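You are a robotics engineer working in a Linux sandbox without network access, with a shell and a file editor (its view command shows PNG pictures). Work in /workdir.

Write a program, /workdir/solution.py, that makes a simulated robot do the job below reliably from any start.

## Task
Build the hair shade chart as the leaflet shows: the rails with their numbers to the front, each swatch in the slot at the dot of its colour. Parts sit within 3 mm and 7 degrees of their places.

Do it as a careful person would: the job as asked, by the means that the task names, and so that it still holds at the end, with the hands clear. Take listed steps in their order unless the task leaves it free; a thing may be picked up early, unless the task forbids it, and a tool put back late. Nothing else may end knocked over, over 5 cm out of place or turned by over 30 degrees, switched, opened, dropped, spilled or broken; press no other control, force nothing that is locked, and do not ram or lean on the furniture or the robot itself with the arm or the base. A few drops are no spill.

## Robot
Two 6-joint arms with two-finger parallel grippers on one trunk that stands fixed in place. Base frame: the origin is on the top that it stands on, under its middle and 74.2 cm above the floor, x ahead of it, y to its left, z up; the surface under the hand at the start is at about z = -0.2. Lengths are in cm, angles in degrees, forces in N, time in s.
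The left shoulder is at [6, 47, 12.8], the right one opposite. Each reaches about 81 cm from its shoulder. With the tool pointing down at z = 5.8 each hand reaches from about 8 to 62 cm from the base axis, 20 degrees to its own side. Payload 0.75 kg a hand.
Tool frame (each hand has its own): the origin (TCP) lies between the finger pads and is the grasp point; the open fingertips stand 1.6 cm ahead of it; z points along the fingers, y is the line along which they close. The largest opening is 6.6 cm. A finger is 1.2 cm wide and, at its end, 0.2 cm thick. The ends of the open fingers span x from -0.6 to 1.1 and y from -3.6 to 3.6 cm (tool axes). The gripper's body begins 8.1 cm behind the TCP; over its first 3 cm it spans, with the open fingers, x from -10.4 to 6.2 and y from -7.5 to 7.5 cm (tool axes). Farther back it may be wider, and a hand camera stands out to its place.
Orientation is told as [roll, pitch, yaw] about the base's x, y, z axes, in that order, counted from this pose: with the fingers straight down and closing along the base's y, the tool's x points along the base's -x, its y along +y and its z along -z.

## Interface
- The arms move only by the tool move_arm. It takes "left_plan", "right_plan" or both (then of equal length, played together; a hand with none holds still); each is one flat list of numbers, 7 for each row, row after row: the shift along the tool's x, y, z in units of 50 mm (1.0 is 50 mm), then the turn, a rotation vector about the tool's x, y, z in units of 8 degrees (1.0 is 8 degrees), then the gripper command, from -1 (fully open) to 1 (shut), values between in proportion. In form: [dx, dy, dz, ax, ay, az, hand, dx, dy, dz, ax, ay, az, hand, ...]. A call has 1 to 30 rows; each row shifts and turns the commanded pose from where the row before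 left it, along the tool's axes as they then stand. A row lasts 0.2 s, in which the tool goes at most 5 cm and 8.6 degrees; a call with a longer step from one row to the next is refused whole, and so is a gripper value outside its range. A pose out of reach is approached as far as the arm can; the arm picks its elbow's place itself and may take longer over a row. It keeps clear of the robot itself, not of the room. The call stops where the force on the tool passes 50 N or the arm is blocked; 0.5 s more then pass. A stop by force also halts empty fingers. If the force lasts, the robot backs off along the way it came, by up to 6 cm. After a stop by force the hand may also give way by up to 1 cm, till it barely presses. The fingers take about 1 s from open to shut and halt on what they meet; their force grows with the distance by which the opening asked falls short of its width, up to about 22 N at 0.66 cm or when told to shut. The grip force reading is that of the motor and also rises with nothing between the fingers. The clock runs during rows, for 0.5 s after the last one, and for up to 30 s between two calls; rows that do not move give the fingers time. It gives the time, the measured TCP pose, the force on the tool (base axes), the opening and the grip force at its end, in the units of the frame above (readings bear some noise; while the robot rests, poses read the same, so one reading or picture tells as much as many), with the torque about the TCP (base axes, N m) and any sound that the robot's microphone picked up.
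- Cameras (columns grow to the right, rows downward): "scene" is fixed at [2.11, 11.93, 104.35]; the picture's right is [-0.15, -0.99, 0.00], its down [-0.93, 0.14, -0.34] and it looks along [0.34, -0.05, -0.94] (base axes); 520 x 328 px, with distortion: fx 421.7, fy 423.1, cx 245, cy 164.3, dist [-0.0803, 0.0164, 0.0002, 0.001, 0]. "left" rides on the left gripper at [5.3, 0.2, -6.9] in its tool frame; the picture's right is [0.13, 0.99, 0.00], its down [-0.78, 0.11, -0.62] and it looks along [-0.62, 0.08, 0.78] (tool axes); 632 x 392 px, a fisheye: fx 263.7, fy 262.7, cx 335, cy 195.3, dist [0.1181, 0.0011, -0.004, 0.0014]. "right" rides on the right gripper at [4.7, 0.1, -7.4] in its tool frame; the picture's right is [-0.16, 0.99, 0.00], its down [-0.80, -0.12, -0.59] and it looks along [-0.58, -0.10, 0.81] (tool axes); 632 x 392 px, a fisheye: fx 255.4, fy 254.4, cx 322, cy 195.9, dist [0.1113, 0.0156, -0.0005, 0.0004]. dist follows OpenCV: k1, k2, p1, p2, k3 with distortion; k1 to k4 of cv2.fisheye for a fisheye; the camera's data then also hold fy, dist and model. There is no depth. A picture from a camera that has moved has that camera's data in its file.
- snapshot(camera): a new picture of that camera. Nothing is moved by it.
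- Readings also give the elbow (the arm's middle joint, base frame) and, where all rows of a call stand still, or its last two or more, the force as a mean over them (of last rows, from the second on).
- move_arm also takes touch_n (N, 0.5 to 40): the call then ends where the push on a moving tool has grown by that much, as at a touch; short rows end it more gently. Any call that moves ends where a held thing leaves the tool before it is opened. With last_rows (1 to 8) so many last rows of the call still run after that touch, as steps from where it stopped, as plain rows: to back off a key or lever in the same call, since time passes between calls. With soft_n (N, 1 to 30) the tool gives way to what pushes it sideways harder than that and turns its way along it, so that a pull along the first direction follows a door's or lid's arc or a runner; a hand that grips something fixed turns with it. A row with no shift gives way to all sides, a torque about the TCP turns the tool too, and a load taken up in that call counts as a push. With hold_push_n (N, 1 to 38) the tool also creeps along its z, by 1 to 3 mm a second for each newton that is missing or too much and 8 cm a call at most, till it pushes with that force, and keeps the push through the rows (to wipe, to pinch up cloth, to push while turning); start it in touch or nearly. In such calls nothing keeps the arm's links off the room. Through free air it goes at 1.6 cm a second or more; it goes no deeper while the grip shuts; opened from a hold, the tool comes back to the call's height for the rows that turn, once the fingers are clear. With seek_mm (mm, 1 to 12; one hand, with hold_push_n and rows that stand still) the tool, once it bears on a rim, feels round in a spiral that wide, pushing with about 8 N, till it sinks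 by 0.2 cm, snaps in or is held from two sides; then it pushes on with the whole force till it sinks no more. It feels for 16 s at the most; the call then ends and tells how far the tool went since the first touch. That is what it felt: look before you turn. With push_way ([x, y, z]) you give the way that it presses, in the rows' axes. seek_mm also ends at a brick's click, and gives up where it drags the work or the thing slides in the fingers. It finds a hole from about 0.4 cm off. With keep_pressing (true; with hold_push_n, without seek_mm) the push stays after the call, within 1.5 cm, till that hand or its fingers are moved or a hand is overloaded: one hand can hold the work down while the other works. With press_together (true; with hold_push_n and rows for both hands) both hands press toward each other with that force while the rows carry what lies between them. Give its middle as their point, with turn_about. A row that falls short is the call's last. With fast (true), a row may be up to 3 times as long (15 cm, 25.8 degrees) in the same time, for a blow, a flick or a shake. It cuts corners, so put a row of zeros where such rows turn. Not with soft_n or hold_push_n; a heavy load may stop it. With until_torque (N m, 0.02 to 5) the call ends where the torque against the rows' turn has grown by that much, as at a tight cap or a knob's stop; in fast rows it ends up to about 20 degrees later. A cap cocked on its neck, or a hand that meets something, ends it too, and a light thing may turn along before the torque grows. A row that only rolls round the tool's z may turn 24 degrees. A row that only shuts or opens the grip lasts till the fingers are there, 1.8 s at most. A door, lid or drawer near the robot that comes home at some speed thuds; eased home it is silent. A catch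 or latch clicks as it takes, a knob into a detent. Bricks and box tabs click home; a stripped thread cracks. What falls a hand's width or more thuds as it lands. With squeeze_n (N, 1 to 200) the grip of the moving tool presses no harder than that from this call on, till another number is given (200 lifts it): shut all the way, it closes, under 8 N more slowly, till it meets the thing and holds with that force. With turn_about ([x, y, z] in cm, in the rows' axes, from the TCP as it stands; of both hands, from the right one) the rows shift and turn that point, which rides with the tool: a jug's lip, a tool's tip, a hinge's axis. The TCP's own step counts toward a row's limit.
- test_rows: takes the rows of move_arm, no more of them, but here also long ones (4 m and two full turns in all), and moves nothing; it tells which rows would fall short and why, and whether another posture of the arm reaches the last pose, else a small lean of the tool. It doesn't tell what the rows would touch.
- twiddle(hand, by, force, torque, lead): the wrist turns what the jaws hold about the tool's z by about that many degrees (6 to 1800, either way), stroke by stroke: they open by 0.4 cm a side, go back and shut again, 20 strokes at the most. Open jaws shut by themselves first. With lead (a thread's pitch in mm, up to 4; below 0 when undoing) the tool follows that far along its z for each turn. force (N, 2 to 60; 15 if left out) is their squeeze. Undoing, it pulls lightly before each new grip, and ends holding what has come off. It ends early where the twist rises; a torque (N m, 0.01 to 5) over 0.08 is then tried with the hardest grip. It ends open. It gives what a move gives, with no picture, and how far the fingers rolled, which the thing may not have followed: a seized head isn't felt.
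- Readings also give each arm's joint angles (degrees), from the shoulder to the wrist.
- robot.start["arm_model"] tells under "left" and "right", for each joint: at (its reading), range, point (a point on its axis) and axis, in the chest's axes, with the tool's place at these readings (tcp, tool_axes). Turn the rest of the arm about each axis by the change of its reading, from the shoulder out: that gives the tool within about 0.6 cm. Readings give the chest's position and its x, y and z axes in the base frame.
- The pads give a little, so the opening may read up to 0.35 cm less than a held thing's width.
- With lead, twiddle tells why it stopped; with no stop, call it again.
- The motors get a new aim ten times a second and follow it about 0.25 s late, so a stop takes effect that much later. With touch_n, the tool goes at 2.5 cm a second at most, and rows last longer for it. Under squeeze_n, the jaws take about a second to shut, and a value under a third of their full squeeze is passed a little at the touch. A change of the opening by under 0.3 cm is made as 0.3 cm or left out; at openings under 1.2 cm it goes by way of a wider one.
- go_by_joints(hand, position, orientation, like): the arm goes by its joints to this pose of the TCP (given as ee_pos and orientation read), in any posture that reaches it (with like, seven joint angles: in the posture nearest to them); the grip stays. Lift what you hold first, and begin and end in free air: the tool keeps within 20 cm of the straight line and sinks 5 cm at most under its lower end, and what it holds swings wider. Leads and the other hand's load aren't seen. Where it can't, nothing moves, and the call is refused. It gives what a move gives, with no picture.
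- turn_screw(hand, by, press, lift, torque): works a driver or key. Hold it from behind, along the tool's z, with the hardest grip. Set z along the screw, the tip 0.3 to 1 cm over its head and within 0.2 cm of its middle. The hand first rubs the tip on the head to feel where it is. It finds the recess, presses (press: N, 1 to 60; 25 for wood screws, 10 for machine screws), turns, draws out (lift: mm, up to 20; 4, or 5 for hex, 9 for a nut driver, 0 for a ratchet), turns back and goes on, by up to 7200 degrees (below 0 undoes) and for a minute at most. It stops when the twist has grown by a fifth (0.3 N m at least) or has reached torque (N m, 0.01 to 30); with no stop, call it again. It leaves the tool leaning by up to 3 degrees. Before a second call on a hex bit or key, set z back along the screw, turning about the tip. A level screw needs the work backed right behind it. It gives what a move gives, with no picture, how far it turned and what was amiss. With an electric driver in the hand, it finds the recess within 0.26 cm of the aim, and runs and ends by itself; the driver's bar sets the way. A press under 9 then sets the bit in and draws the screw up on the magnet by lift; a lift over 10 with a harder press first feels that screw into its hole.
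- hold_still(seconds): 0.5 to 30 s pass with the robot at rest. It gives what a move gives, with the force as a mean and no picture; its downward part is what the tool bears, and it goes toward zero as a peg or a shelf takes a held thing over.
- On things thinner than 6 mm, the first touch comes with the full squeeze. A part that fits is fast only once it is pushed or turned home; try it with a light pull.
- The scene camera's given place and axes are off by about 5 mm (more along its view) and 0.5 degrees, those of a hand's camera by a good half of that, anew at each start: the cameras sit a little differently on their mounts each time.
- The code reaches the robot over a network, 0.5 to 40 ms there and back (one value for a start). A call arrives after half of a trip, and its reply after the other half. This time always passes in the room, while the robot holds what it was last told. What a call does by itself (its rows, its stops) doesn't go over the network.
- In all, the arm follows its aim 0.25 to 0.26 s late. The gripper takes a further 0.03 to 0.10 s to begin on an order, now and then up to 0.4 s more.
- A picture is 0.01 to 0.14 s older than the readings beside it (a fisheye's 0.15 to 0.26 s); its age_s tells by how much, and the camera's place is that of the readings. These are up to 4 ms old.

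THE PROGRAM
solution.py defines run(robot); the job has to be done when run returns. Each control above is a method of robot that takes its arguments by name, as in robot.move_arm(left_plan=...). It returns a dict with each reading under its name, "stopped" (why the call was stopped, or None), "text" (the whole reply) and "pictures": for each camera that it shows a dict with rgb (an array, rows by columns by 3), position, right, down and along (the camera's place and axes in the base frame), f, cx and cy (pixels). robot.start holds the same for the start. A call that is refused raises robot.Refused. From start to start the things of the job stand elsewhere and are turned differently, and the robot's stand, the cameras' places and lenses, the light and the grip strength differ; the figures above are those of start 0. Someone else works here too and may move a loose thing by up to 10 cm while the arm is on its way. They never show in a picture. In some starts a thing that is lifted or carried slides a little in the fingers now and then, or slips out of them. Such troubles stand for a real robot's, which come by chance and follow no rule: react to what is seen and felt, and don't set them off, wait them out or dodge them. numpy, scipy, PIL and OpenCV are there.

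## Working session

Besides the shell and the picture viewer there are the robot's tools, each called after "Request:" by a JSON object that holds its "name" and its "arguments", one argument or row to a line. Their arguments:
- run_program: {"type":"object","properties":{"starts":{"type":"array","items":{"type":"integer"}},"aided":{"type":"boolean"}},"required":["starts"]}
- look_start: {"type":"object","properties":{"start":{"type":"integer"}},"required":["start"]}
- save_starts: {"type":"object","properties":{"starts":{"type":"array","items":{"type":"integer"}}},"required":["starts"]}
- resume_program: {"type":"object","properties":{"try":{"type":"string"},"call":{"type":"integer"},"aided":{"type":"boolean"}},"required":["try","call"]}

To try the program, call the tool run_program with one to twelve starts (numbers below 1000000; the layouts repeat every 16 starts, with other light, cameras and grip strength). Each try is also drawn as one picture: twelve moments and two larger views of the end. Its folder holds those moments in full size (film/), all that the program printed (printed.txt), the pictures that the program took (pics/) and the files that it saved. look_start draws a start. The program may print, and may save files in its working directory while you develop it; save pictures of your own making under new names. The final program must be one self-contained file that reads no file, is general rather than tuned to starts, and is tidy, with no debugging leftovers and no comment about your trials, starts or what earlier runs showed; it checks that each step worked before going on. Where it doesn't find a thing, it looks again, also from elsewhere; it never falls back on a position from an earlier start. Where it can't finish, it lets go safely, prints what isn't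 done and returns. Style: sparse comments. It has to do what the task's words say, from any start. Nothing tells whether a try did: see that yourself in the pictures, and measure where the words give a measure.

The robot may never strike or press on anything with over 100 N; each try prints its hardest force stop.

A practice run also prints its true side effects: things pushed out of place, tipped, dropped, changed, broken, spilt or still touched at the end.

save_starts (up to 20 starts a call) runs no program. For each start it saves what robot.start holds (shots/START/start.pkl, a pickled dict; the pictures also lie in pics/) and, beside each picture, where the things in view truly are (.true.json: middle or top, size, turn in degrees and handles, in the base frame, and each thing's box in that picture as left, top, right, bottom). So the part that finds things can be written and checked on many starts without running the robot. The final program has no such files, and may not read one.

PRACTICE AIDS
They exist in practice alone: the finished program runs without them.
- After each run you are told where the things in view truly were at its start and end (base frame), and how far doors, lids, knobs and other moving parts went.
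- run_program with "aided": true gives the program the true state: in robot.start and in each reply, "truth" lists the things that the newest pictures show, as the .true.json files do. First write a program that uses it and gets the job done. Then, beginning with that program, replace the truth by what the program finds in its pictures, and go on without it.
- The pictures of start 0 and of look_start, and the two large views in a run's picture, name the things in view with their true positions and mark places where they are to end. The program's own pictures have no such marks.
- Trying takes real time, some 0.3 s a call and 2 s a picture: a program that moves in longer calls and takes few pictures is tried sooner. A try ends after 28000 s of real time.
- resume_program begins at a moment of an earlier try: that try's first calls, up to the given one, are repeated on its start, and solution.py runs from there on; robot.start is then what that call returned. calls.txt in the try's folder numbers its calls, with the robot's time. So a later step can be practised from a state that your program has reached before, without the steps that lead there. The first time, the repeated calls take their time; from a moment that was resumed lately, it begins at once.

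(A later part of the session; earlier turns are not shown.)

Request:
{"name": "run_program", "arguments": {
  "starts": [174,175,176,177,178,179,180,181]
}}

```text
start 174: the program ran to its end; ended at 1027 s after 465 calls; force stops 0; side effects: none; picture: runs/035_start174/film.png
truly, at the start (base frame, cm): header sign middle [51.9, 29.8, 5.5], turned 83.0 degrees; natural shade rail middle [45.4, 30.2, 1.2], turned -90.0 degrees; hair swatch middle [42.1, -24.5, 3.7], turned 83.0 degrees; hair swatch middle [25.4, -27.2, 3.7], turned -97.0 degrees; hair swatch middle [40.5, -15.4, 3.7], turned 90.0 degrees; hair swatch middle [26.5, -18.0, 3.7], turned -97.0 degrees; hair swatch middle [38.8, -33.3, 3.7], turned 96.0 degrees; warm shade rail middle [37.7, 30.6, 1.2], turned -97.0 degrees; hair swatch middle [34.0, -23.6, 3.7], turned -100.0 degrees; hair swatch middle [34.5, -19.0, 3.7], turned 80.0 degrees; hair swatch middle [25.9, -22.6, 3.7], turned -97.0 degrees; hair swatch middle [24.9, -31.7, 3.7], turned -97.0 degrees; hair swatch middle [35.1, -14.4, 3.7], turned 83.0 degrees; cool shade rail middle [31.0, 32.3, 1.2], turned -97.0 degrees; hair swatch middle [30.9, -32.7, 3.7], turned -99.0 degrees; hair swatch middle [27.0, -13.5, 3.7], turned -97.0 degrees
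truly, at the end (base frame, cm): header sign middle [45.3, 2.7, 10.4], turned 83.0 degrees; natural shade rail middle [32.2, 4.2, 2.5], turned -97.0 degrees; hair swatch middle [33.6, 12.5, 5.5], turned 83.0 degrees; hair swatch middle [33.1, 8.3, 5.5], turned -97.0 degrees; hair swatch middle [32.6, 4.1, 5.5], turned 83.0 degrees; hair swatch middle [32.0, 0.0, 5.5], turned -97.0 degrees; hair swatch middle [31.5, -4.2, 5.5], turned 83.0 degrees; warm shade rail middle [36.9, 3.6, 4.4], turned -97.0 degrees; hair swatch middle [38.3, 11.9, 7.4], turned -97.0 degrees; hair swatch middle [37.8, 7.7, 7.4], turned 83.0 degrees; hair swatch middle [37.3, 3.5, 7.4], turned -97.0 degrees; hair swatch middle [36.8, -0.6, 7.4], turned -96.0 degrees; hair swatch middle [36.3, -4.8, 7.4], turned 83.0 degrees; cool shade rail middle [41.7, 3.1, 6.3], turned -97.0 degrees; hair swatch middle [43.1, 11.4, 9.3], turned -97.0 degrees; hair swatch middle [42.6, 7.2, 9.3], turned -97.0 degrees
The chart is complete.

start 175: the program ran to its end; ended at 1072 s after 486 calls; force stops 0; side effects: none; picture: runs/035_start175/film.png
truly, at the start (base frame, cm): header sign middle [40.0, 27.7, 6.0], turned 98.0 degrees; natural shade rail middle [33.2, 27.0, 1.6], turned 104.0 degrees; hair swatch middle [44.1, -23.4, 4.2], turned 98.0 degrees; hair swatch middle [29.2, -35.0, 4.2], turned -82.0 degrees; hair swatch middle [45.5, -32.6, 4.2], turned -83.0 degrees; hair swatch middle [27.8, -25.8, 4.2], turned -82.0 degrees; hair swatch middle [36.7, -29.2, 4.2], turned -82.0 degrees; warm shade rail middle [24.5, 27.1, 1.6], turned 98.0 degrees; hair swatch middle [35.9, -38.7, 4.2], turned 107.0 degrees; hair swatch middle [39.4, -33.1, 4.2], turned -70.0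 degrees; hair swatch middle [28.5, -30.4, 4.2], turned -82.0 degrees; hair swatch middle [29.9, -39.6, 4.2], turned -82.0 degrees; hair swatch middle [46.2, -37.2, 4.2], turned -78.0 degrees; cool shade rail middle [18.9, 24.6, 1.6], turned -82.0 degrees; hair swatch middle [44.8, -28.0, 4.2], turned 98.0 degrees; hair swatch middle [27.1, -21.2, 4.2], turned -82.0 degrees
truly, at the end (base frame, cm): header sign middle [40.6, -0.7, 11.0], turned 99.0 degrees; natural shade rail middle [27.5, -2.5, 3.0], turned -81.0 degrees; hair swatch middle [26.6, 6.0, 6.0], turned 99.0 degrees; hair swatch middle [27.2, 1.8, 6.0], turned -81.0 degrees; hair swatch middle [27.9, -2.4, 6.0], turned -81.0 degrees; hair swatch middle [28.5, -6.7, 6.0], turned -81.0 degrees; hair swatch middle [29.2, -10.9, 6.0], turned -81.0 degrees; warm shade rail middle [32.2, -1.9, 4.9], turned -82.0 degrees; hair swatch middle [31.4, 6.6, 8.0], turned 98.0 degrees; hair swatch middle [32.0, 2.4, 8.0], turned -81.0 degrees; hair swatch middle [32.6, -1.8, 8.0], turned -81.0 degrees; hair swatch middle [33.3, -6.1, 8.0], turned -82.0 degrees; hair swatch middle [33.9, -10.3, 8.0], turned -82.0 degrees; cool shade rail middle [37.1, -1.2, 6.9], turned -81.0 degrees; hair swatch middle [36.2, 7.3, 9.9], turned 99.0 degrees; hair swatch middle [36.9, 3.1, 9.9], turned -81.0 degrees
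The chart is complete.

start 176: the program ran to its end; ended at 1238 s after 572 calls; force stops 0; side effects: none; picture: runs/035_start176/film.png
truly, at the start (base frame, cm): header sign middle [45.9, 39.4, 5.9], turned 96.0 degrees; natural shade rail middle [38.5, 39.5, 1.4], turned 88.0 degrees; hair swatch middle [37.3, -13.0, 4.1], turned 96.0 degrees; hair swatch middle [29.8, -23.3, 4.1], turned -84.0 degrees; hair swatch middle [38.2, -22.5, 4.1], turned 89.0 degrees; hair swatch middle [28.8, -13.8, 4.1], turned -84.0 degrees; hair swatch middle [38.7, -27.2, 4.1], turned -84.0 degrees; warm shade rail middle [29.2, 39.0, 1.4], turned 96.0 degrees; hair swatch middle [45.7, -12.1, 4.1], turned 96.0 degrees; hair swatch middle [45.2, -7.4, 4.1], turned 96.0 degrees; hair swatch middle [29.3, -18.6, 4.1], turned -84.0 degrees; hair swatch middle [30.2, -28.1, 4.1], turned -84.0 degrees; hair swatch middle [39.7, -16.6, 4.1], turned 94.0 degrees; cool shade rail middle [22.2, 38.3, 1.4], turned -84.0 degrees; hair swatch middle [46.6, -21.7, 4.1], turned 96.0 degrees; hair swatch middle [28.4, -9.0, 4.1], turned -84.0 degrees
truly, at the end (base frame, cm): header sign middle [43.2, 11.4, 11.1], turned 96.0 degrees; natural shade rail middle [29.7, 10.1, 2.8], turned -84.0 degrees; hair swatch middle [29.2, 18.9, 6.0], turned 96.0 degrees; hair swatch middle [29.6, 14.5, 6.0], turned -84.0 degrees; hair swatch middle [30.1, 10.1, 6.0], turned 96.0 degrees; hair swatch middle [30.5, 5.8, 6.0], turned -84.0 degrees; hair swatch middle [31.0, 1.4, 6.0], turned -84.0 degrees; warm shade rail middle [34.7, 10.6, 4.8], turned -84.0 degrees; hair swatch middle [34.2, 19.4, 8.0], turned 96.0 degrees; hair swatch middle [34.6, 15.0, 8.0], turned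 95.0 degrees; hair swatch middle [35.1, 10.7, 8.0], turned -85.0 degrees; hair swatch middle [35.5, 6.3, 8.0], turned -84.0 degrees; hair swatch middle [36.0, 2.0, 8.0], turned 96.0 degrees; cool shade rail middle [39.6, 11.1, 6.8], turned -84.0 degrees; hair swatch middle [39.1, 19.9, 10.0], turned 96.0 degrees; hair swatch middle [39.6, 15.5, 10.0], turned -84.0 degrees
The chart is complete.

start 177: the program ran to its end; ended at 1308 s after 577 calls; force stops 0; side effects: none; picture: runs/035_start177/film.png
truly, at the start (base frame, cm): header sign middle [43.7, 38.6, 5.3], turned 96.0 degrees; natural shade rail middle [37.5, 38.1, 0.9], turned 106.0 degrees; hair swatch middle [37.5, -18.3, 3.5], turned 96.0 degrees; hair swatch middle [29.7, -23.7, 3.5], turned -84.0 degrees; hair swatch middle [40.5, -25.5, 3.5], turned -110.0 degrees; hair swatch middle [28.8, -14.4, 3.5], turned -84.0 degrees; hair swatch middle [45.2, -12.8, 3.5], turned 96.0 degrees; warm shade rail middle [30.4, 37.5, 0.9], turned 98.0 degrees; hair swatch middle [48.6, -25.6, 3.5], turned 89.0 degrees; hair swatch middle [37.9, -22.9, 3.5], turned -84.0 degrees; hair swatch middle [29.2, -19.0, 3.5], turned -84.0 degrees; hair swatch middle [30.1, -28.3, 3.5], turned -84.0 degrees; hair swatch middle [36.6, -9.0, 3.5], turned 96.0 degrees; cool shade rail middle [22.4, 36.6, 0.9], turned -84.0 degrees; hair swatch middle [46.1, -22.1, 3.5], turned -84.0 degrees; hair swatch middle [28.3, -9.8, 3.5], turned -84.0 degrees
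truly, at the end (base frame, cm): header sign middle [42.8, 10.2, 10.3], turned 96.0 degrees; natural shade rail middle [29.6, 8.9, 2.2], turned -84.0 degrees; hair swatch middle [29.2, 17.4, 5.3], turned 96.0 degrees; hair swatch middle [29.6, 13.2, 5.3], turned -84.0 degrees; hair swatch middle [30.0, 8.9, 5.3], turned -84.0 degrees; hair swatch middle [30.4, 4.7, 5.3], turned -85.0 degrees; hair swatch middle [30.9, 0.4, 5.3], turned 95.0 degrees; warm shade rail middle [34.4, 9.3, 4.2], turned -84.0 degrees; hair swatch middle [34.0, 17.9, 7.2], turned 96.0 degrees; hair swatch middle [34.4, 13.6, 7.2], turned -84.0 degrees; hair swatch middle [34.8, 9.4, 7.2], turned -84.0 degrees; hair swatch middle [35.2, 5.1, 7.2], turned -84.0 degrees; hair swatch middle [35.7, 0.9, 7.2], turned 95.0 degrees; cool shade rail middle [39.3, 9.8, 6.1], turned -84.0 degrees; hair swatch middle [38.9, 18.4, 9.2], turned -84.0 degrees; hair swatch middle [39.3, 14.1, 9.2], turned -84.0 degrees
warm rail: the warm rail is not where it was
The chart is complete.

start 178: the program ran to its end; ended at 1168 s after 524 calls; force stops 0; side effects: none; picture: runs/035_start178/film.png
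truly, at the start (base frame, cm): header sign middle [42.6, 32.9, 5.3], turned 96.0 degrees; natural shade rail middle [30.5, 30.5, 0.9], turned 96.0 degrees; hair swatch middle [41.0, -33.5, 3.5], turned 97.0 degrees; hair swatch middle [32.0, -29.8, 3.5], turned -83.0 degrees; hair swatch middle [39.2, -19.3, 3.5], turned -83.0 degrees; hair swatch middle [30.8, -20.4, 3.5], turned -83.0 degrees; hair swatch middle [44.8, -14.1, 3.5], turned 98.0 degrees; warm shade rail middle [36.6, 33.1, 0.9], turned 97.0 degrees; hair swatch middle [38.6, -14.6, 3.5], turned 97.0 degrees; hair swatch middle [38.1, -27.9, 3.5], turned -90.0 degrees; hair swatch middle [31.4, -25.1, 3.5], turned -83.0 degrees; hair swatch middle [32.6, -34.5, 3.5], turned -83.0 degrees; hair swatch middle [47.5, -18.3, 3.5], turned -83.0 degrees; cool shade rail middle [22.8, 31.4, 0.9], turned -83.0 degrees; hair swatch middle [47.2, -33.9, 3.5], turned 87.0 degrees; hair swatch middle [30.2, -15.7, 3.5], turned -83.0 degrees
truly, at the end (base frame, cm): header sign middle [44.3, 5.0, 10.5], turned 97.0 degrees; natural shade rail middle [30.9, 3.3, 2.2], turned -83.0 degrees; hair swatch middle [30.2, 12.0, 5.4], turned 97.0 degrees; hair swatch middle [30.8, 7.7, 5.4], turned -83.0 degrees; hair swatch middle [31.3, 3.3, 5.4], turned -83.0 degrees; hair swatch middle [31.9, -1.0, 5.4], turned -83.0 degrees; hair swatch middle [32.4, -5.3, 5.4], turned 97.0 degrees; warm shade rail middle [35.8, 3.9, 4.2], turned -83.0 degrees; hair swatch middle [35.2, 12.6, 7.3], turned 97.0 degrees; hair swatch middle [35.7, 8.3, 7.3], turned -83.0 degrees; hair swatch middle [36.2, 4.0, 7.3], turned -83.0 degrees; hair swatch middle [36.8, -0.3, 7.3], turned -83.0 degrees; hair swatch middle [37.3, -4.7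, 7.3], turned -83.0 degrees; cool shade rail middle [40.8, 4.5, 6.2], turned -83.0 degrees; hair swatch middle [40.1, 13.2, 9.3], turned 97.0 degrees; hair swatch middle [40.6, 8.9, 9.3], turned -83.0 degrees
The chart is complete.

start 179: the program ran to its end; ended at 2353 s after 801 calls; force stops 0; side effects: none; picture: runs/035_start179/film.png
truly, at the start (base frame, cm): header sign middle [36.7, 26.9, 5.1], turned 102.0 degrees; natural shade rail middle [31.2, 24.8, 0.9], turned 93.0 degrees; hair swatch middle [37.3, -28.6, 3.4], turned 102.0 degrees; hair swatch middle [30.4, -34.7, 3.4], turned -78.0 degrees; hair swatch middle [35.3, -19.8, 3.4], turned 102.0 degrees; hair swatch middle [28.5, -25.9, 3.4], turned -78.0 degrees; hair swatch middle [39.2, -37.5, 3.4], turned 102.0 degrees; warm shade rail middle [22.9, 23.8, 0.9], turned 102.0 degrees; hair swatch middle [44.7, -36.0, 3.4], turned 108.0 degrees; hair swatch middle [44.1, -22.5, 3.4], turned -78.0 degrees; hair swatch middle [29.4, -30.3, 3.4], turned -78.0 degrees; hair swatch middle [31.4, -39.2, 3.4], turned -78.0 degrees; hair swatch middle [46.1, -31.3, 3.4], turned -79.0 degrees; cool shade rail middle [16.4, 22.4, 0.9], turned -78.0 degrees; hair swatch middle [36.3, -24.2, 3.4], turned 102.0 degrees; hair swatch middle [27.5, -21.5, 3.4], turned -78.0 degrees
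truly, at the end (base frame, cm): header sign middle [45.2, 0.2, 1.6], turned 102.0 degrees; natural shade rail middle [26.6, -3.4, 2.2], turned -78.0 degrees; hair swatch middle [25.2, 4.8, 5.1], turned 102.0 degrees; hair swatch middle [26.1, 0.7, 5.1], turned -78.0 degrees; hair swatch middle [27.0, -3.3, 5.1], turned 102.0 degrees; hair swatch middle [27.9, -7.4, 5.1], turned -77.0 degrees; hair swatch middle [28.8, -11.4, 5.1], turned 103.0 degrees; warm shade rail middle [31.1, -2.3, 4.1], turned -78.0 degrees; hair swatch middle [29.7, 5.9, 7.0], turned 103.0 degrees; hair swatch middle [30.6, 1.8, 7.0], turned -78.0 degrees; hair swatch middle [31.5, -2.3, 7.0], turned -78.0 degrees; hair swatch middle [32.4, -6.3, 7.0], turned -78.0 degrees; hair swatch middle [33.3, -10.3, 7.0], turned -78.0 degrees; cool shade rail middle [35.8, -1.3, 5.9], turned -77.0 degrees; hair swatch middle [34.4, 6.9, 8.9], turned 103.0 degrees; hair swatch middle [35.3, 2.8, 8.9], turned -77.0 degrees
header sign: it slipped from the fingers
natural rail: the natural rail is not where it was
Not in place: header sign

start 180: the program ran to its end; ended at 999 s after 470 calls; force stops 0; side effects: none; picture: runs/035_start180/film.png
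truly, at the start (base frame, cm): header sign middle [37.0, 28.7, 5.4], turned 99.0 degrees; natural shade rail middle [31.5, 24.8, 1.2], turned -84.0 degrees; hair swatch middle [45.8, -34.7, 3.6], turned 99.0 degrees; hair swatch middle [29.5, -32.8, 3.6], turned -81.0 degrees; hair swatch middle [43.7, -21.5, 3.6], turned 99.0 degrees; hair swatch middle [28.1, -24.0, 3.6], turned -81.0 degrees; hair swatch middle [44.4, -25.9, 3.6], turned 101.0 degrees; warm shade rail middle [25.5, 25.3, 1.2], turned -81.0 degrees; hair swatch middle [35.3, -33.3, 3.6], turned 111.0 degrees; hair swatch middle [38.0, -35.9, 3.6], turned -81.0 degrees; hair swatch middle [28.8, -28.4, 3.6], turned -81.0 degrees; hair swatch middle [30.2, -37.2, 3.6], turned -81.0 degrees; hair swatch middle [35.2, -18.3, 3.6], turned 101.0 degrees; cool shade rail middle [19.0, 24.2, 1.2], turned -81.0 degrees; hair swatch middle [42.2, -30.7, 3.6], turned -75.0 degrees; hair swatch middle [27.4, -19.6, 3.6], turned -81.0 degrees
truly, at the end (base frame, cm): header sign middle [40.1, 0.4, 10.2], turned 99.0 degrees; natural shade rail middle [27.6, -1.7, 2.5], turned -81.0 degrees; hair swatch middle [26.6, 6.5, 5.4], turned 99.0 degrees; hair swatch middle [27.3, 2.4, 5.4], turned -81.0 degrees; hair swatch middle [27.9, -1.6, 5.4], turned 99.0 degrees; hair swatch middle [28.6, -5.6, 5.4], turned -81.0 degrees; hair swatch middle [29.3, -9.7, 5.4], turned 100.0 degrees; warm shade rail middle [32.1, -0.9, 4.3], turned -81.0 degrees; hair swatch middle [31.2, 7.3, 7.3], turned 99.0 degrees; hair swatch middle [31.8, 3.2, 7.3], turned -81.0 degrees; hair swatch middle [32.5, -0.8, 7.3], turned -81.0 degrees; hair swatch middle [33.2, -4.8, 7.3], turned -81.0 degrees; hair swatch middle [33.8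, -8.9, 7.3], turned 99.0 degrees; cool shade rail middle [36.8, -0.1, 6.2], turned -81.0 degrees; hair swatch middle [35.8, 8.0, 9.1], turned -81.0 degrees; hair swatch middle [36.5, 4.0, 9.1], turned -81.0 degrees
The chart is complete.

start 181: the program ran to its end; ended at 1159 s after 539 calls; force stops 0; side effects: none; picture: runs/035_start181/film.png
truly, at the start (base frame, cm): header sign middle [49.8, 32.1, 5.6], turned 85.0 degrees; natural shade rail middle [41.8, 31.1, 1.1], turned -93.0 degrees; hair swatch middle [40.0, -33.9, 3.8], turned -95.0 degrees; hair swatch middle [23.7, -27.6, 3.8], turned -95.0 degrees; hair swatch middle [33.4, -14.2, 3.8], turned -93.0 degrees; hair swatch middle [24.6, -18.1, 3.8], turned -95.0 degrees; hair swatch middle [41.4, -19.7, 3.8], turned 85.0 degrees; warm shade rail middle [35.0, 33.5, 1.1], turned -95.0 degrees; hair swatch middle [40.9, -24.4, 3.8], turned -95.0 degrees; hair swatch middle [38.2, -27.2, 3.8], turned -103.0 degrees; hair swatch middle [24.1, -22.8, 3.8], turned -95.0 degrees; hair swatch middle [23.2, -32.3, 3.8], turned -95.0 degrees; hair swatch middle [32.1, -28.4, 3.8], turned -101.0 degrees; cool shade rail middle [28.1, 34.2, 1.1], turned -95.0 degrees; hair swatch middle [33.0, -18.9, 3.8], turned -95.0 degrees; hair swatch middle [25.0, -13.4, 3.8], turned -95.0 degrees
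truly, at the end (base frame, cm): header sign middle [43.7, 3.7, 10.8], turned 85.0 degrees; natural shade rail middle [30.0, 5.1, 2.5], turned -96.0 degrees; hair swatch middle [31.2, 13.8, 5.7], turned -95.0 degrees; hair swatch middle [30.8, 9.4, 5.7], turned -96.0 degrees; hair swatch middle [30.4, 5.1, 5.7], turned -96.0 degrees; hair swatch middle [30.0, 0.7, 5.7], turned -95.0 degrees; hair swatch middle [29.5, -3.6, 5.7], turned 84.0 degrees; warm shade rail middle [34.9, 4.7, 4.5], turned -95.0 degrees; hair swatch middle [36.1, 13.4, 7.6], turned -95.0 degrees; hair swatch middle [35.7, 9.0, 7.6], turned -95.0 degrees; hair swatch middle [35.3, 4.7, 7.6], turned -95.0 degrees; hair swatch middle [34.9, 0.3, 7.6], turned -95.0 degrees; hair swatch middle [34.5, -4.0, 7.6], turned -95.0 degrees; cool shade rail middle [39.9, 4.2, 6.5], turned -95.0 degrees; hair swatch middle [41.1, 12.9, 9.6], turned -95.0 degrees; hair swatch middle [40.7, 8.5, 9.6], turned -95.0 degrees
The chart is complete.
```

View /workdir/runs/035_start179/film.png

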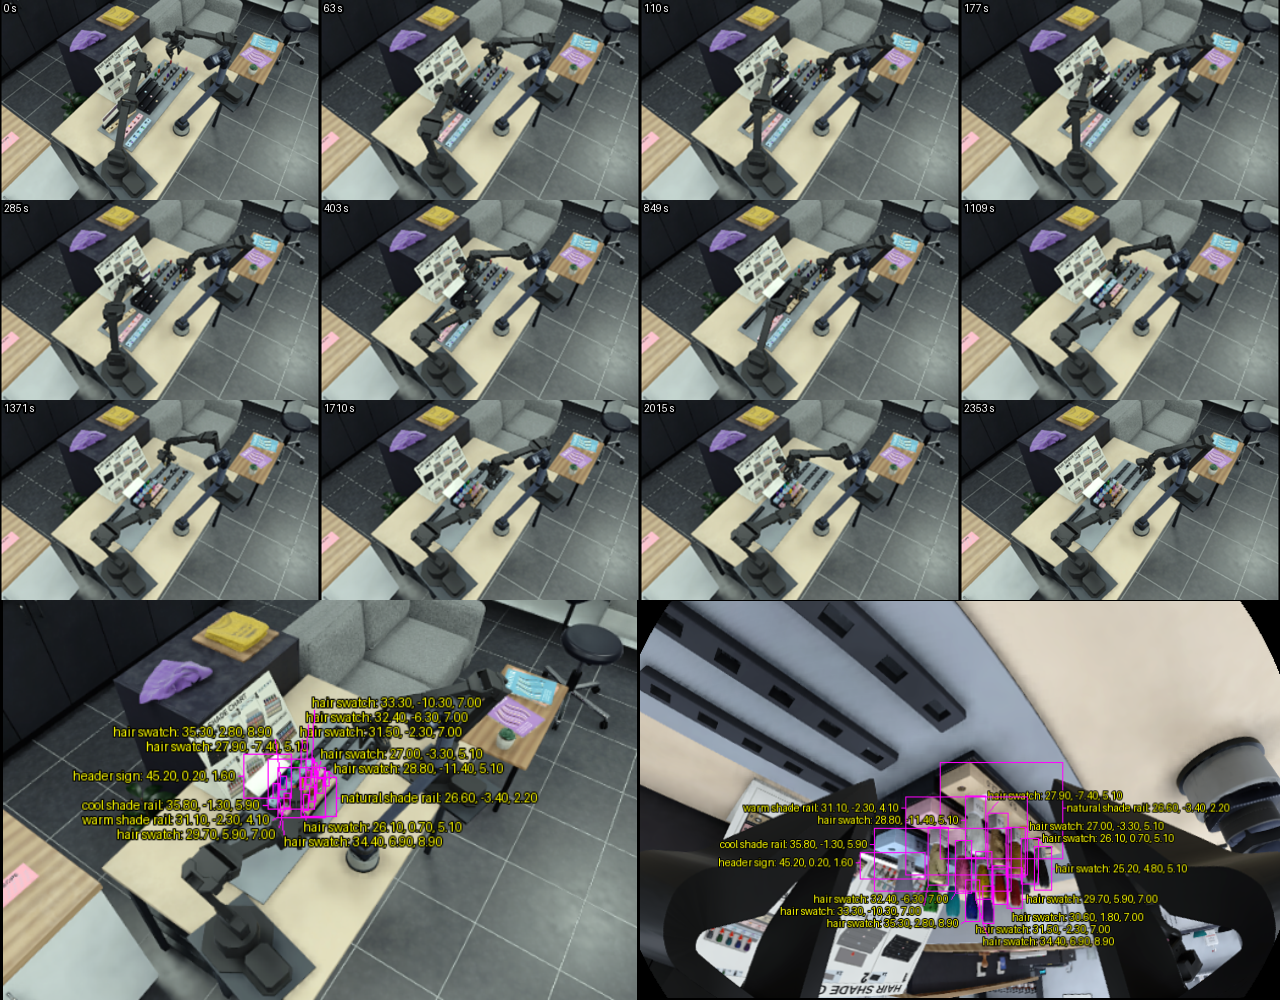

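```bash
cd /workdir && ls runs/035_start179 runs/035_start179/film; ls runs/035_start179/pics | head -80 | tr '\n' ' '; sed -n 1,110p runs/035_start179/calls.txt | cut -c1-200
```

```text
runs/035_start179:
calls.txt
film
film.png
pics
printed.txt
solution.py

runs/035_start179/film:
00_0s.png
01_63s.png
02_110s.png
03_177s.png
04_285s.png
05_403s.png
06_849s.png
07_1109s.png
08_1371s.png
09_1710s.png
10_2015s.png
11_2353s.png
000_left.json 000_left.png 000_right.json 000_right.png 000_scene.json 000_scene.png 003_left.json 003_left.png 006_left.json 006_left.png 008_left.json 008_left.png 011_left.json 011_left.png 013_left.json 013_left.png 016_left.json 016_left.png 019_left.json 019_left.png 020_left.json 020_left.png 023_right.json 023_right.png 026_right.json 026_right.png 028_right.json 028_right.png 031_right.json 031_right.png 033_right.json 033_right.png 036_right.json 036_right.png 038_right.json 038_right.png 039_right.json 039_right.png 046_left.json 046_left.png 052_left.json 052_left.png 055_left.json 055_left.png 058_right.json 058_right.png 059_left.json 059_left.png 068_right.json 068_right.png 069_left.json 069_left.png 072_right.json 072_right.png 073_left.json 073_left.png 075_right.json 075_right.png 076_left.json 076_left.png 081_right.json 081_right.png 082_left.json 082_left.png 084_right.json 084_right.png 085_left.json 085_left.png 093_right.json 093_right.png 094_left.json 094_left.png 096_right.json 096_right.png 097_left.json 097_left.png 103_right.json 103_right.png 104_left.json 104_left.png 1 1.1 s go_by_joints
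2 2.6 s go_by_joints
3 3.0 s snapshot
4 6.5 s move_arm
5 6.8 s snapshot
6 11.0 s move_arm
7 11.4 s snapshot
8 15.4 s move_arm
9 15.7 s snapshot
10 20.3 s move_arm
11 20.6 s snapshot
12 24.6 s move_arm
13 24.9 s snapshot
14 27.7 s move_arm
15 28.0 s snapshot
16 28.4 s snapshot
17 41.8 s move_arm
18 42.1 s snapshot
19 47.0 s move_arm
20 47.3 s snapshot
21 50.9 s move_arm
22 51.2 s snapshot
23 55.7 s move_arm
24 56.0 s snapshot
25 60.1 s move_arm
26 60.4 s snapshot
27 63.4 s move_arm
28 63.8 s snapshot
29 67.0 s move_arm
30 67.3 s snapshot
31 67.7 s snapshot
32 76.7 s move_arm
33 77.6 s move_arm
34 84.2 s move_arm
35 86.5 s move_arm
36 86.8 s snapshot
37 88.8 s move_arm
38 90.5 s move_arm
39 92.0 s move_arm
40 93.4 s move_arm
41 93.7 s snapshot
42 97.1 s move_arm
43 97.5 s snapshot
44 104.2 s move_arm
45 104.5 s snapshot
46 105.3 s snapshot
47 106.9 s move_arm
48 108.0 s move_arm
49 109.3 s move_arm
50 110.5 s move_arm
51 117.2 s move_arm
52 119.5 s move_arm
53 119.8 s snapshot
54 120.4 s snapshot
55 124.0 s move_arm
56 124.3 s snapshot
57 125.0 s snapshot
58 130.1 s move_arm
59 130.5 s snapshot
60 131.2 s snapshot
61 138.4 s move_arm
62 140.7 s move_arm
63 141.1 s snapshot
64 141.9 s snapshot
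65 145.4 s move_arm
66 145.7 s snapshot
67 146.2 s snapshot
68 148.3 s move_arm
69 149.5 s move_arm
70 150.8 s move_arm
71 157.3 s move_arm
72 159.4 s move_arm
73 159.7 s snapshot
74 160.3 s snapshot
75 164.0 s move_arm
76 164.3 s snapshot
77 164.7 s snapshot
78 166.4 s move_arm
79 173.1 s move_arm
80 177.4 s move_arm
81 177.7 s snapshot
82 178.2 s snapshot
83 182.3 s move_arm
84 182.6 s snapshot
85 183.1 s snapshot
86 187.5 s move_arm
87 187.8 s snapshot
88 188.4 s snapshot
89 195.3 s move_arm
90 199.8 s move_arm
91 200.1 s snapshot
92 200.7 s snapshot
93 204.3 s move_arm
94 204.7 s snapshot
95 205.1 s snapshot
96 207.3 s move_arm
97 208.7 s move_arm
98 209.9 s move_arm
99 211.5 s move_arm
100 218.1 s move_arm
101 221.8 s move_arm
102 222.1 s snapshot
103 222.6 s snapshot
104 226.8 s move_arm
105 227.2 s snapshot
106 227.7 s snapshot
107 234.3 s move_arm
108 234.6 s snapshot
109 235.2 s snapshot
110 242.2 s move_arm
```

```bash
cd /workdir && sed -n 110,175p runs/035_start179/calls.txt | tr '\n' ';'; echo; ls runs/035_start179/pics | grep png | sed -n 18,80p | tr '\n' ' '; cat dev/crop.py; cat dev/x4.py; cat dev/debug.py; cat dev/mk.sh; cat dev/lg.sh
```

```text
110 242.2 s move_arm;111 248.5 s move_arm;112 248.9 s snapshot;113 249.4 s snapshot;114 254.0 s move_arm;115 254.3 s snapshot;116 255.5 s snapshot;117 258.1 s move_arm;118 264.7 s move_arm;119 270.0 s move_arm;120 270.4 s snapshot;121 271.2 s snapshot;122 276.4 s move_arm;123 276.8 s snapshot;124 277.7 s snapshot;125 284.6 s move_arm;126 287.2 s move_arm;127 287.6 s snapshot;128 288.0 s snapshot;129 294.7 s move_arm;130 301.3 s move_arm;131 303.6 s move_arm;132 303.9 s snapshot;133 304.4 s snapshot;134 308.5 s move_arm;135 308.8 s snapshot;136 309.3 s snapshot;137 312.2 s move_arm;138 318.8 s move_arm;139 324.9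 s move_arm;140 325.2 s snapshot;141 325.7 s snapshot;142 330.9 s move_arm;143 331.2 s snapshot;144 331.7 s snapshot;145 337.4 s move_arm;146 337.7 s snapshot;147 338.2 s snapshot;148 345.0 s move_arm;149 348.5 s move_arm;150 348.9 s snapshot;151 349.4 s snapshot;152 353.7 s move_arm;153 354.0 s snapshot;154 354.4 s snapshot;155 356.6 s move_arm;156 358.0 s move_arm;157 364.5 s move_arm;158 371.2 s move_arm;159 372.4 s move_arm;160 372.7 s snapshot;161 373.2 s snapshot;162 377.7 s move_arm;163 379.0 s move_arm;164 382.4 s move_arm;165 388.9 s move_arm;166 394.7 s move_arm;167 396.2 s move_arm;168 402.8 s move_arm;169 405.1 s move_arm;170 405.4 s snapshot;171 407.7 s move_arm;172 408.0 s snapshot;173 411.9 s move_arm;174 412.2 s snapshot;175 415.8 s move_arm;
038_right.png 039_right.png 046_left.png 052_left.png 055_left.png 058_right.png 059_left.png 068_right.png 069_left.png 072_right.png 073_left.png 075_right.png 076_left.png 081_right.png 082_left.png 084_right.png 085_left.png 093_right.png 094_left.png 096_right.png 097_left.png 103_right.png 104_left.png 106_right.png 107_left.png 110_right.png 111_left.png 115_right.png 116_left.png 118_right.png 119_left.png 127_right.png 128_left.png 131_right.png 132_left.png 134_right.png 135_left.png 139_right.png 140_left.png 142_right.png 143_left.png 149_right.png 150_left.png 152_right.png 153_left.png 157_right.png 158_left.png 163_right.png 164_left.png 166_right.png 167_left.png 172_right.png 173_left.png 175_right.png 176_left.png 179_right.png 180_left.png 183_right.png 184_left.png 186_right.png 187_left.png 194_right.png 195_left.png # crop.py RUN x y z half zoom calls...
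exec(open('/workdir/dev/lib.py').read())
run=sys.argv[1]; P=np.array(sys.argv[2:5],float); h=int(sys.argv[5]); z=int(sys.argv[6])
tape=pickle.load(open(f'/workdir/runs/{run}/tape.pkl','rb')); L=pickle.load(open(f'/workdir/runs/{run}/looks.pkl','rb')); ims=[]
for n in map(int,sys.argv[7:]):
    l=L[n]; v=View(unpack(tape[n][2])['pictures'][l['arm']]); uv=v.project(apply(inv(l['camera']),P))
    im=cv2.getRectSubPix(v.rgb,(2*h,2*h),tuple(map(float,uv)))[::-1,::-1,::-1]
    ims.append(cv2.resize(255*(im/255)**.7,None,fx=z,fy=z,interpolation=cv2.INTER_CUBIC))
sheet(ims,min(3,len(ims)))
main=run
run=wrap(main)

# ---- development only
import pickle, traceback, os
np.set_printoptions(precision=2,suppress=True,linewidth=200,floatmode='fixed',sign=' ')
TAPE=[]; TAPEF=[]; LOOKS={}; LOGF=[None]; NLOOK=[0]; OUT=['.']; CLOCK=[0,0]
def log(*a):
    if LOGF[0] is None: LOGF[0]=open(OUT[0]+'/log.txt','w')
    print('[%d]'%CLOCK[1],*[('%.2f'%v if isinstance(v,(float,np.floating)) else v) for v in a],file=LOGF[0],flush=True)
class Rec:
    def __init__(s,r): s.r=r; s.start=r.start; s.Refused=r.Refused; TAPEF.append(open('tape.pkl','wb')); s.keep(('start',{},s.pack(r.start)))
    def keep(s,x): pickle.dump(x,TAPEF[-1]); TAPEF[-1].flush(); TAPE[:]=TAPE[-5:]+[x]
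    def pack(s,r):
        d=dict(r); d['pictures']={k:{**v,'rgb':cv2.imencode('.png',v['rgb'])[1]} for k,v in (r.get('pictures') or {}).items()}; return d
    def __getattr__(s,n):
        def f(**k):
            CLOCK[1]+=1
            r=getattr(s.r,n)(**k); s.keep((n,k,s.pack(r))); CLOCK[0]=r.get('time_s',CLOCK[0])
            extra=[l for l in r['text'].split('\n') if not l.startswith(('time_s','left_','right_','chest','left joints allow','right joints allow','stops so far'))]
            if n!='snapshot' and (r['stopped'] or extra): log('REPLY',n,r['stopped'],' | '.join(extra)[:400])
            return r
        return f
def draw(view, edges, sc=1.5, text=''):
    im=cv2.resize(np.clip(view.rgb,0,255).astype(np.uint8)[::-1,::-1,::-1],None,fx=sc,fy=sc,interpolation=cv2.INTER_CUBIC)
    for e in edges:
        ok=getattr(e,'ok',np.ones(len(e.uv)))
        for u,n,o in zip((view.size-1-e.uv+.5)*sc-.5,e.normal,ok):
            t=n[::-1]*[1,-1]*1.5
            cv2.line(im,tuple(np.rint((u-t)*16).astype(int)),tuple(np.rint((u+t)*16).astype(int)),(0,255,0) if o>.3 else (0,0,255),1,cv2.LINE_AA,4)
    cv2.putText(im,text,(5,20),0,.6,(0,255,255),2)
    return im
_look=World.look
def _dlook(s,arm,*d):
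    t=time.process_time(); v=_look(s,arm,*d); n=CLOCK[1]
    cv2.imwrite(OUT[0]+'/v%04d.jpg'%n,draw(v,v.edges.values(),1.5,'%d %s'%(n,arm.name)),[1,88])
    log('look',arm.name,'stand %.2f'%s.stand.match,*['%s %.2f/%d'%(t.name.split()[0],t.match,t.seen) for t in s.known() if t is not s.stand and (t.holder or (t.seen>12 and t.match<.5))])
    LOOKS[n]=dict(arm=arm.name,camera=v.camera,scale=s.scale(),hands={a.name:(a.hand(),a.gap,a.mount) for a in s.arms},things={t.name:(t.pose(),t.holder and t.holder.name,t.match,t.seen) for t in s.known()})
    return v
World.look=_dlook
def wrap(main):
    def run(robot):
        t=time.time()
        try: main(Rec(robot))
        except Exception: log(traceback.format_exc()); print(traceback.format_exc()[-600:])
        finally: pickle.dump(LOOKS,open('looks.pkl','wb')); pickle.dump(GO,open('go.pkl','wb')); log('real %.0f cpu %.0f mb %d'%(time.time()-t,time.process_time(),__import__('resource').getrusage(0).ru_maxrss/1024))
    return run
def save(w,name):
    pickle.dump(dict(x=w.state.x,P=w.state.P,origin=w.origin,things=[(t.rest,t.seat,t.mounted,t.holder and t.holder.name) for t in w.things],colours=[t.colours for t in w.things],
        arms=[{k:getattr(a,k) for k in ('q','aim','grip','joints','zero','mount','gap')}|{'ch':a.chain.__dict__} for a in w.arms]),open(name,'wb'))
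def load(w,name):
    d=pickle.load(open(name,'rb')); w.state.x,w.state.P,w.origin=d['x'],d['P'],d['origin']
    for t,(t.rest,t.seat,t.mounted,h) in zip(w.things,d['things']): t.holder=h and getattr(w,h)
    for t,c in zip(w.things,d.get('colours',[])): t.colours=c
    for a,v in zip(w.arms,d['arms']): a.chain.__dict__.update(v.pop('ch')); a.__dict__.update(v)
    return w
def pstr(p):
    if p.hold is None: return 'none'
    h=p.hold
    return '%s c%.1f %s w%.1f sp%.1f lean %d cam %d roll %d %s'%(p.arm.name,p.cost,h.grip[:3,3].round(1).tolist(),h.width,h.gap-h.width,h.lean,h.camera,p.roll,'' if p.spot is None else 'spot %s tilt %d'%(p.spot[:3,3],tilt_of(p.spot)))
def tw(T): return to_twist(T)/[1,1,1,DEG,DEG,DEG]
def rel(arm, hold, T): return tw(inv(arm.hand() @ inv(hold.hand(arm, np.eye(4))) @ hold.grip) @ T @ hold.grip)
def around(name,before=None,after=None,owner=None):
    f=getattr(owner,name) if owner else globals()[name]
    def g(*a,**k):
        if before: before(*a,**k)
        r=f(*a,**k)
        if after: after(r,*a,**k)
        return r
    if owner: setattr(owner,name,g)
    else: globals()[name]=g
GO=[]
def _ago(r,a,*goals,speed=2.5,free=True):
    GO[-1].update(want=a.joints_for(goals[-1]),got=a.joints,speed=speed,free=free)
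    t=[t for t in a.world.things if t.holder is a]
    tq=None if free else [x for x in TAPE[-5:] if x[0]=='move_arm'][-1][2][a.name+'_ft_torque']
    m=t and fit_of(t[0].shape,a).miss(t[0])
    if t and abs(m).max()<4: log('  air ' if free else '  push',*m,a.force.tolist(),*([] if free else [tq]))
    elif speed<1: log('  go',(a.tips()-goals[-1]@shift(TIP*a.world.scale()))[:3,3],a.force.tolist())
around('go',lambda a,*g,**k:GO.append(dict(call=CLOCK[1],arm=a.name,start=a.joints,n=len(g))),_ago,Arm)
around('watch',None,lambda r,w,t,h,*a:log('watch',t.holder.gap*w.scale(),t.match,rel(t.holder,h,t.pose())))
around('engage',None,lambda r,*a:log('IN' if r else 'OUT'))
around('carry',lambda w,p,t:(save(w,'w%d.pkl'%CLOCK[1]),log('=====',t.name,pstr(p))))
FITS=[]
around('fit',None,lambda r,*a:FITS.append(r))
def _aloc(r,w,t,rest,v):
    r=FITS
    alt=max([x for x in r if not near(t.shape,x[0],rest)],key=lambda x:x[1],default=(rest,0))
    log('placed' if len(v)==2 else 'final',t.name.split()[0],'LOST' if t.rest is None else 'HOME' if t.mounted else 'AWAY','%.2f'%r[0][1],tw(inv(rest)@(r[0][0] if t.rest is None else t.pose())),'alt %.2f'%alt[1],tw(inv(rest)@alt[0])[:3],'st',tw(w.stand.pose())[[0,1,5]])
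around('locate',lambda *a:FITS.clear(),_aloc)
around('search',lambda w,t:(save(w,'w%d.pkl'%CLOCK[1]),log('SEARCH',t.name,t.last)),lambda r,w,t:log('FOUND',t.rest is not None and tw(t.pose())))
around('inspect',lambda w:(save(w,'w%d.pkl'%CLOCK[1]),log('INSPECT')))
_print=print
def print(*a,**k):
    if not k and len(a)==1 and LOGF[0] not in (None,__import__('sys').stdout) and not hasattr(LOGF[0],'getvalue'): log('SETBACK' if ':' in a[0] else 'SAID',a[0])
    _print(*a,**k)
def yaw_of(T): return np.arctan2(-T[0, 1], T[1, 1]) / DEG
#!/bin/bash
cd /workdir; cat src/*.py dev/debug.py "$@" > solution.py; python3 -c "exec(open('solution.py').read())"
#!/bin/bash
# lg.sh RUN lo hi
grep -v ' look ' /workdir/runs/$1/log.txt | awk -v lo=$2 -v hi=$3 '{n=substr($1,2)+0; if(n>=lo && n<=hi) print}' | cut -c1-${4:-110}
```

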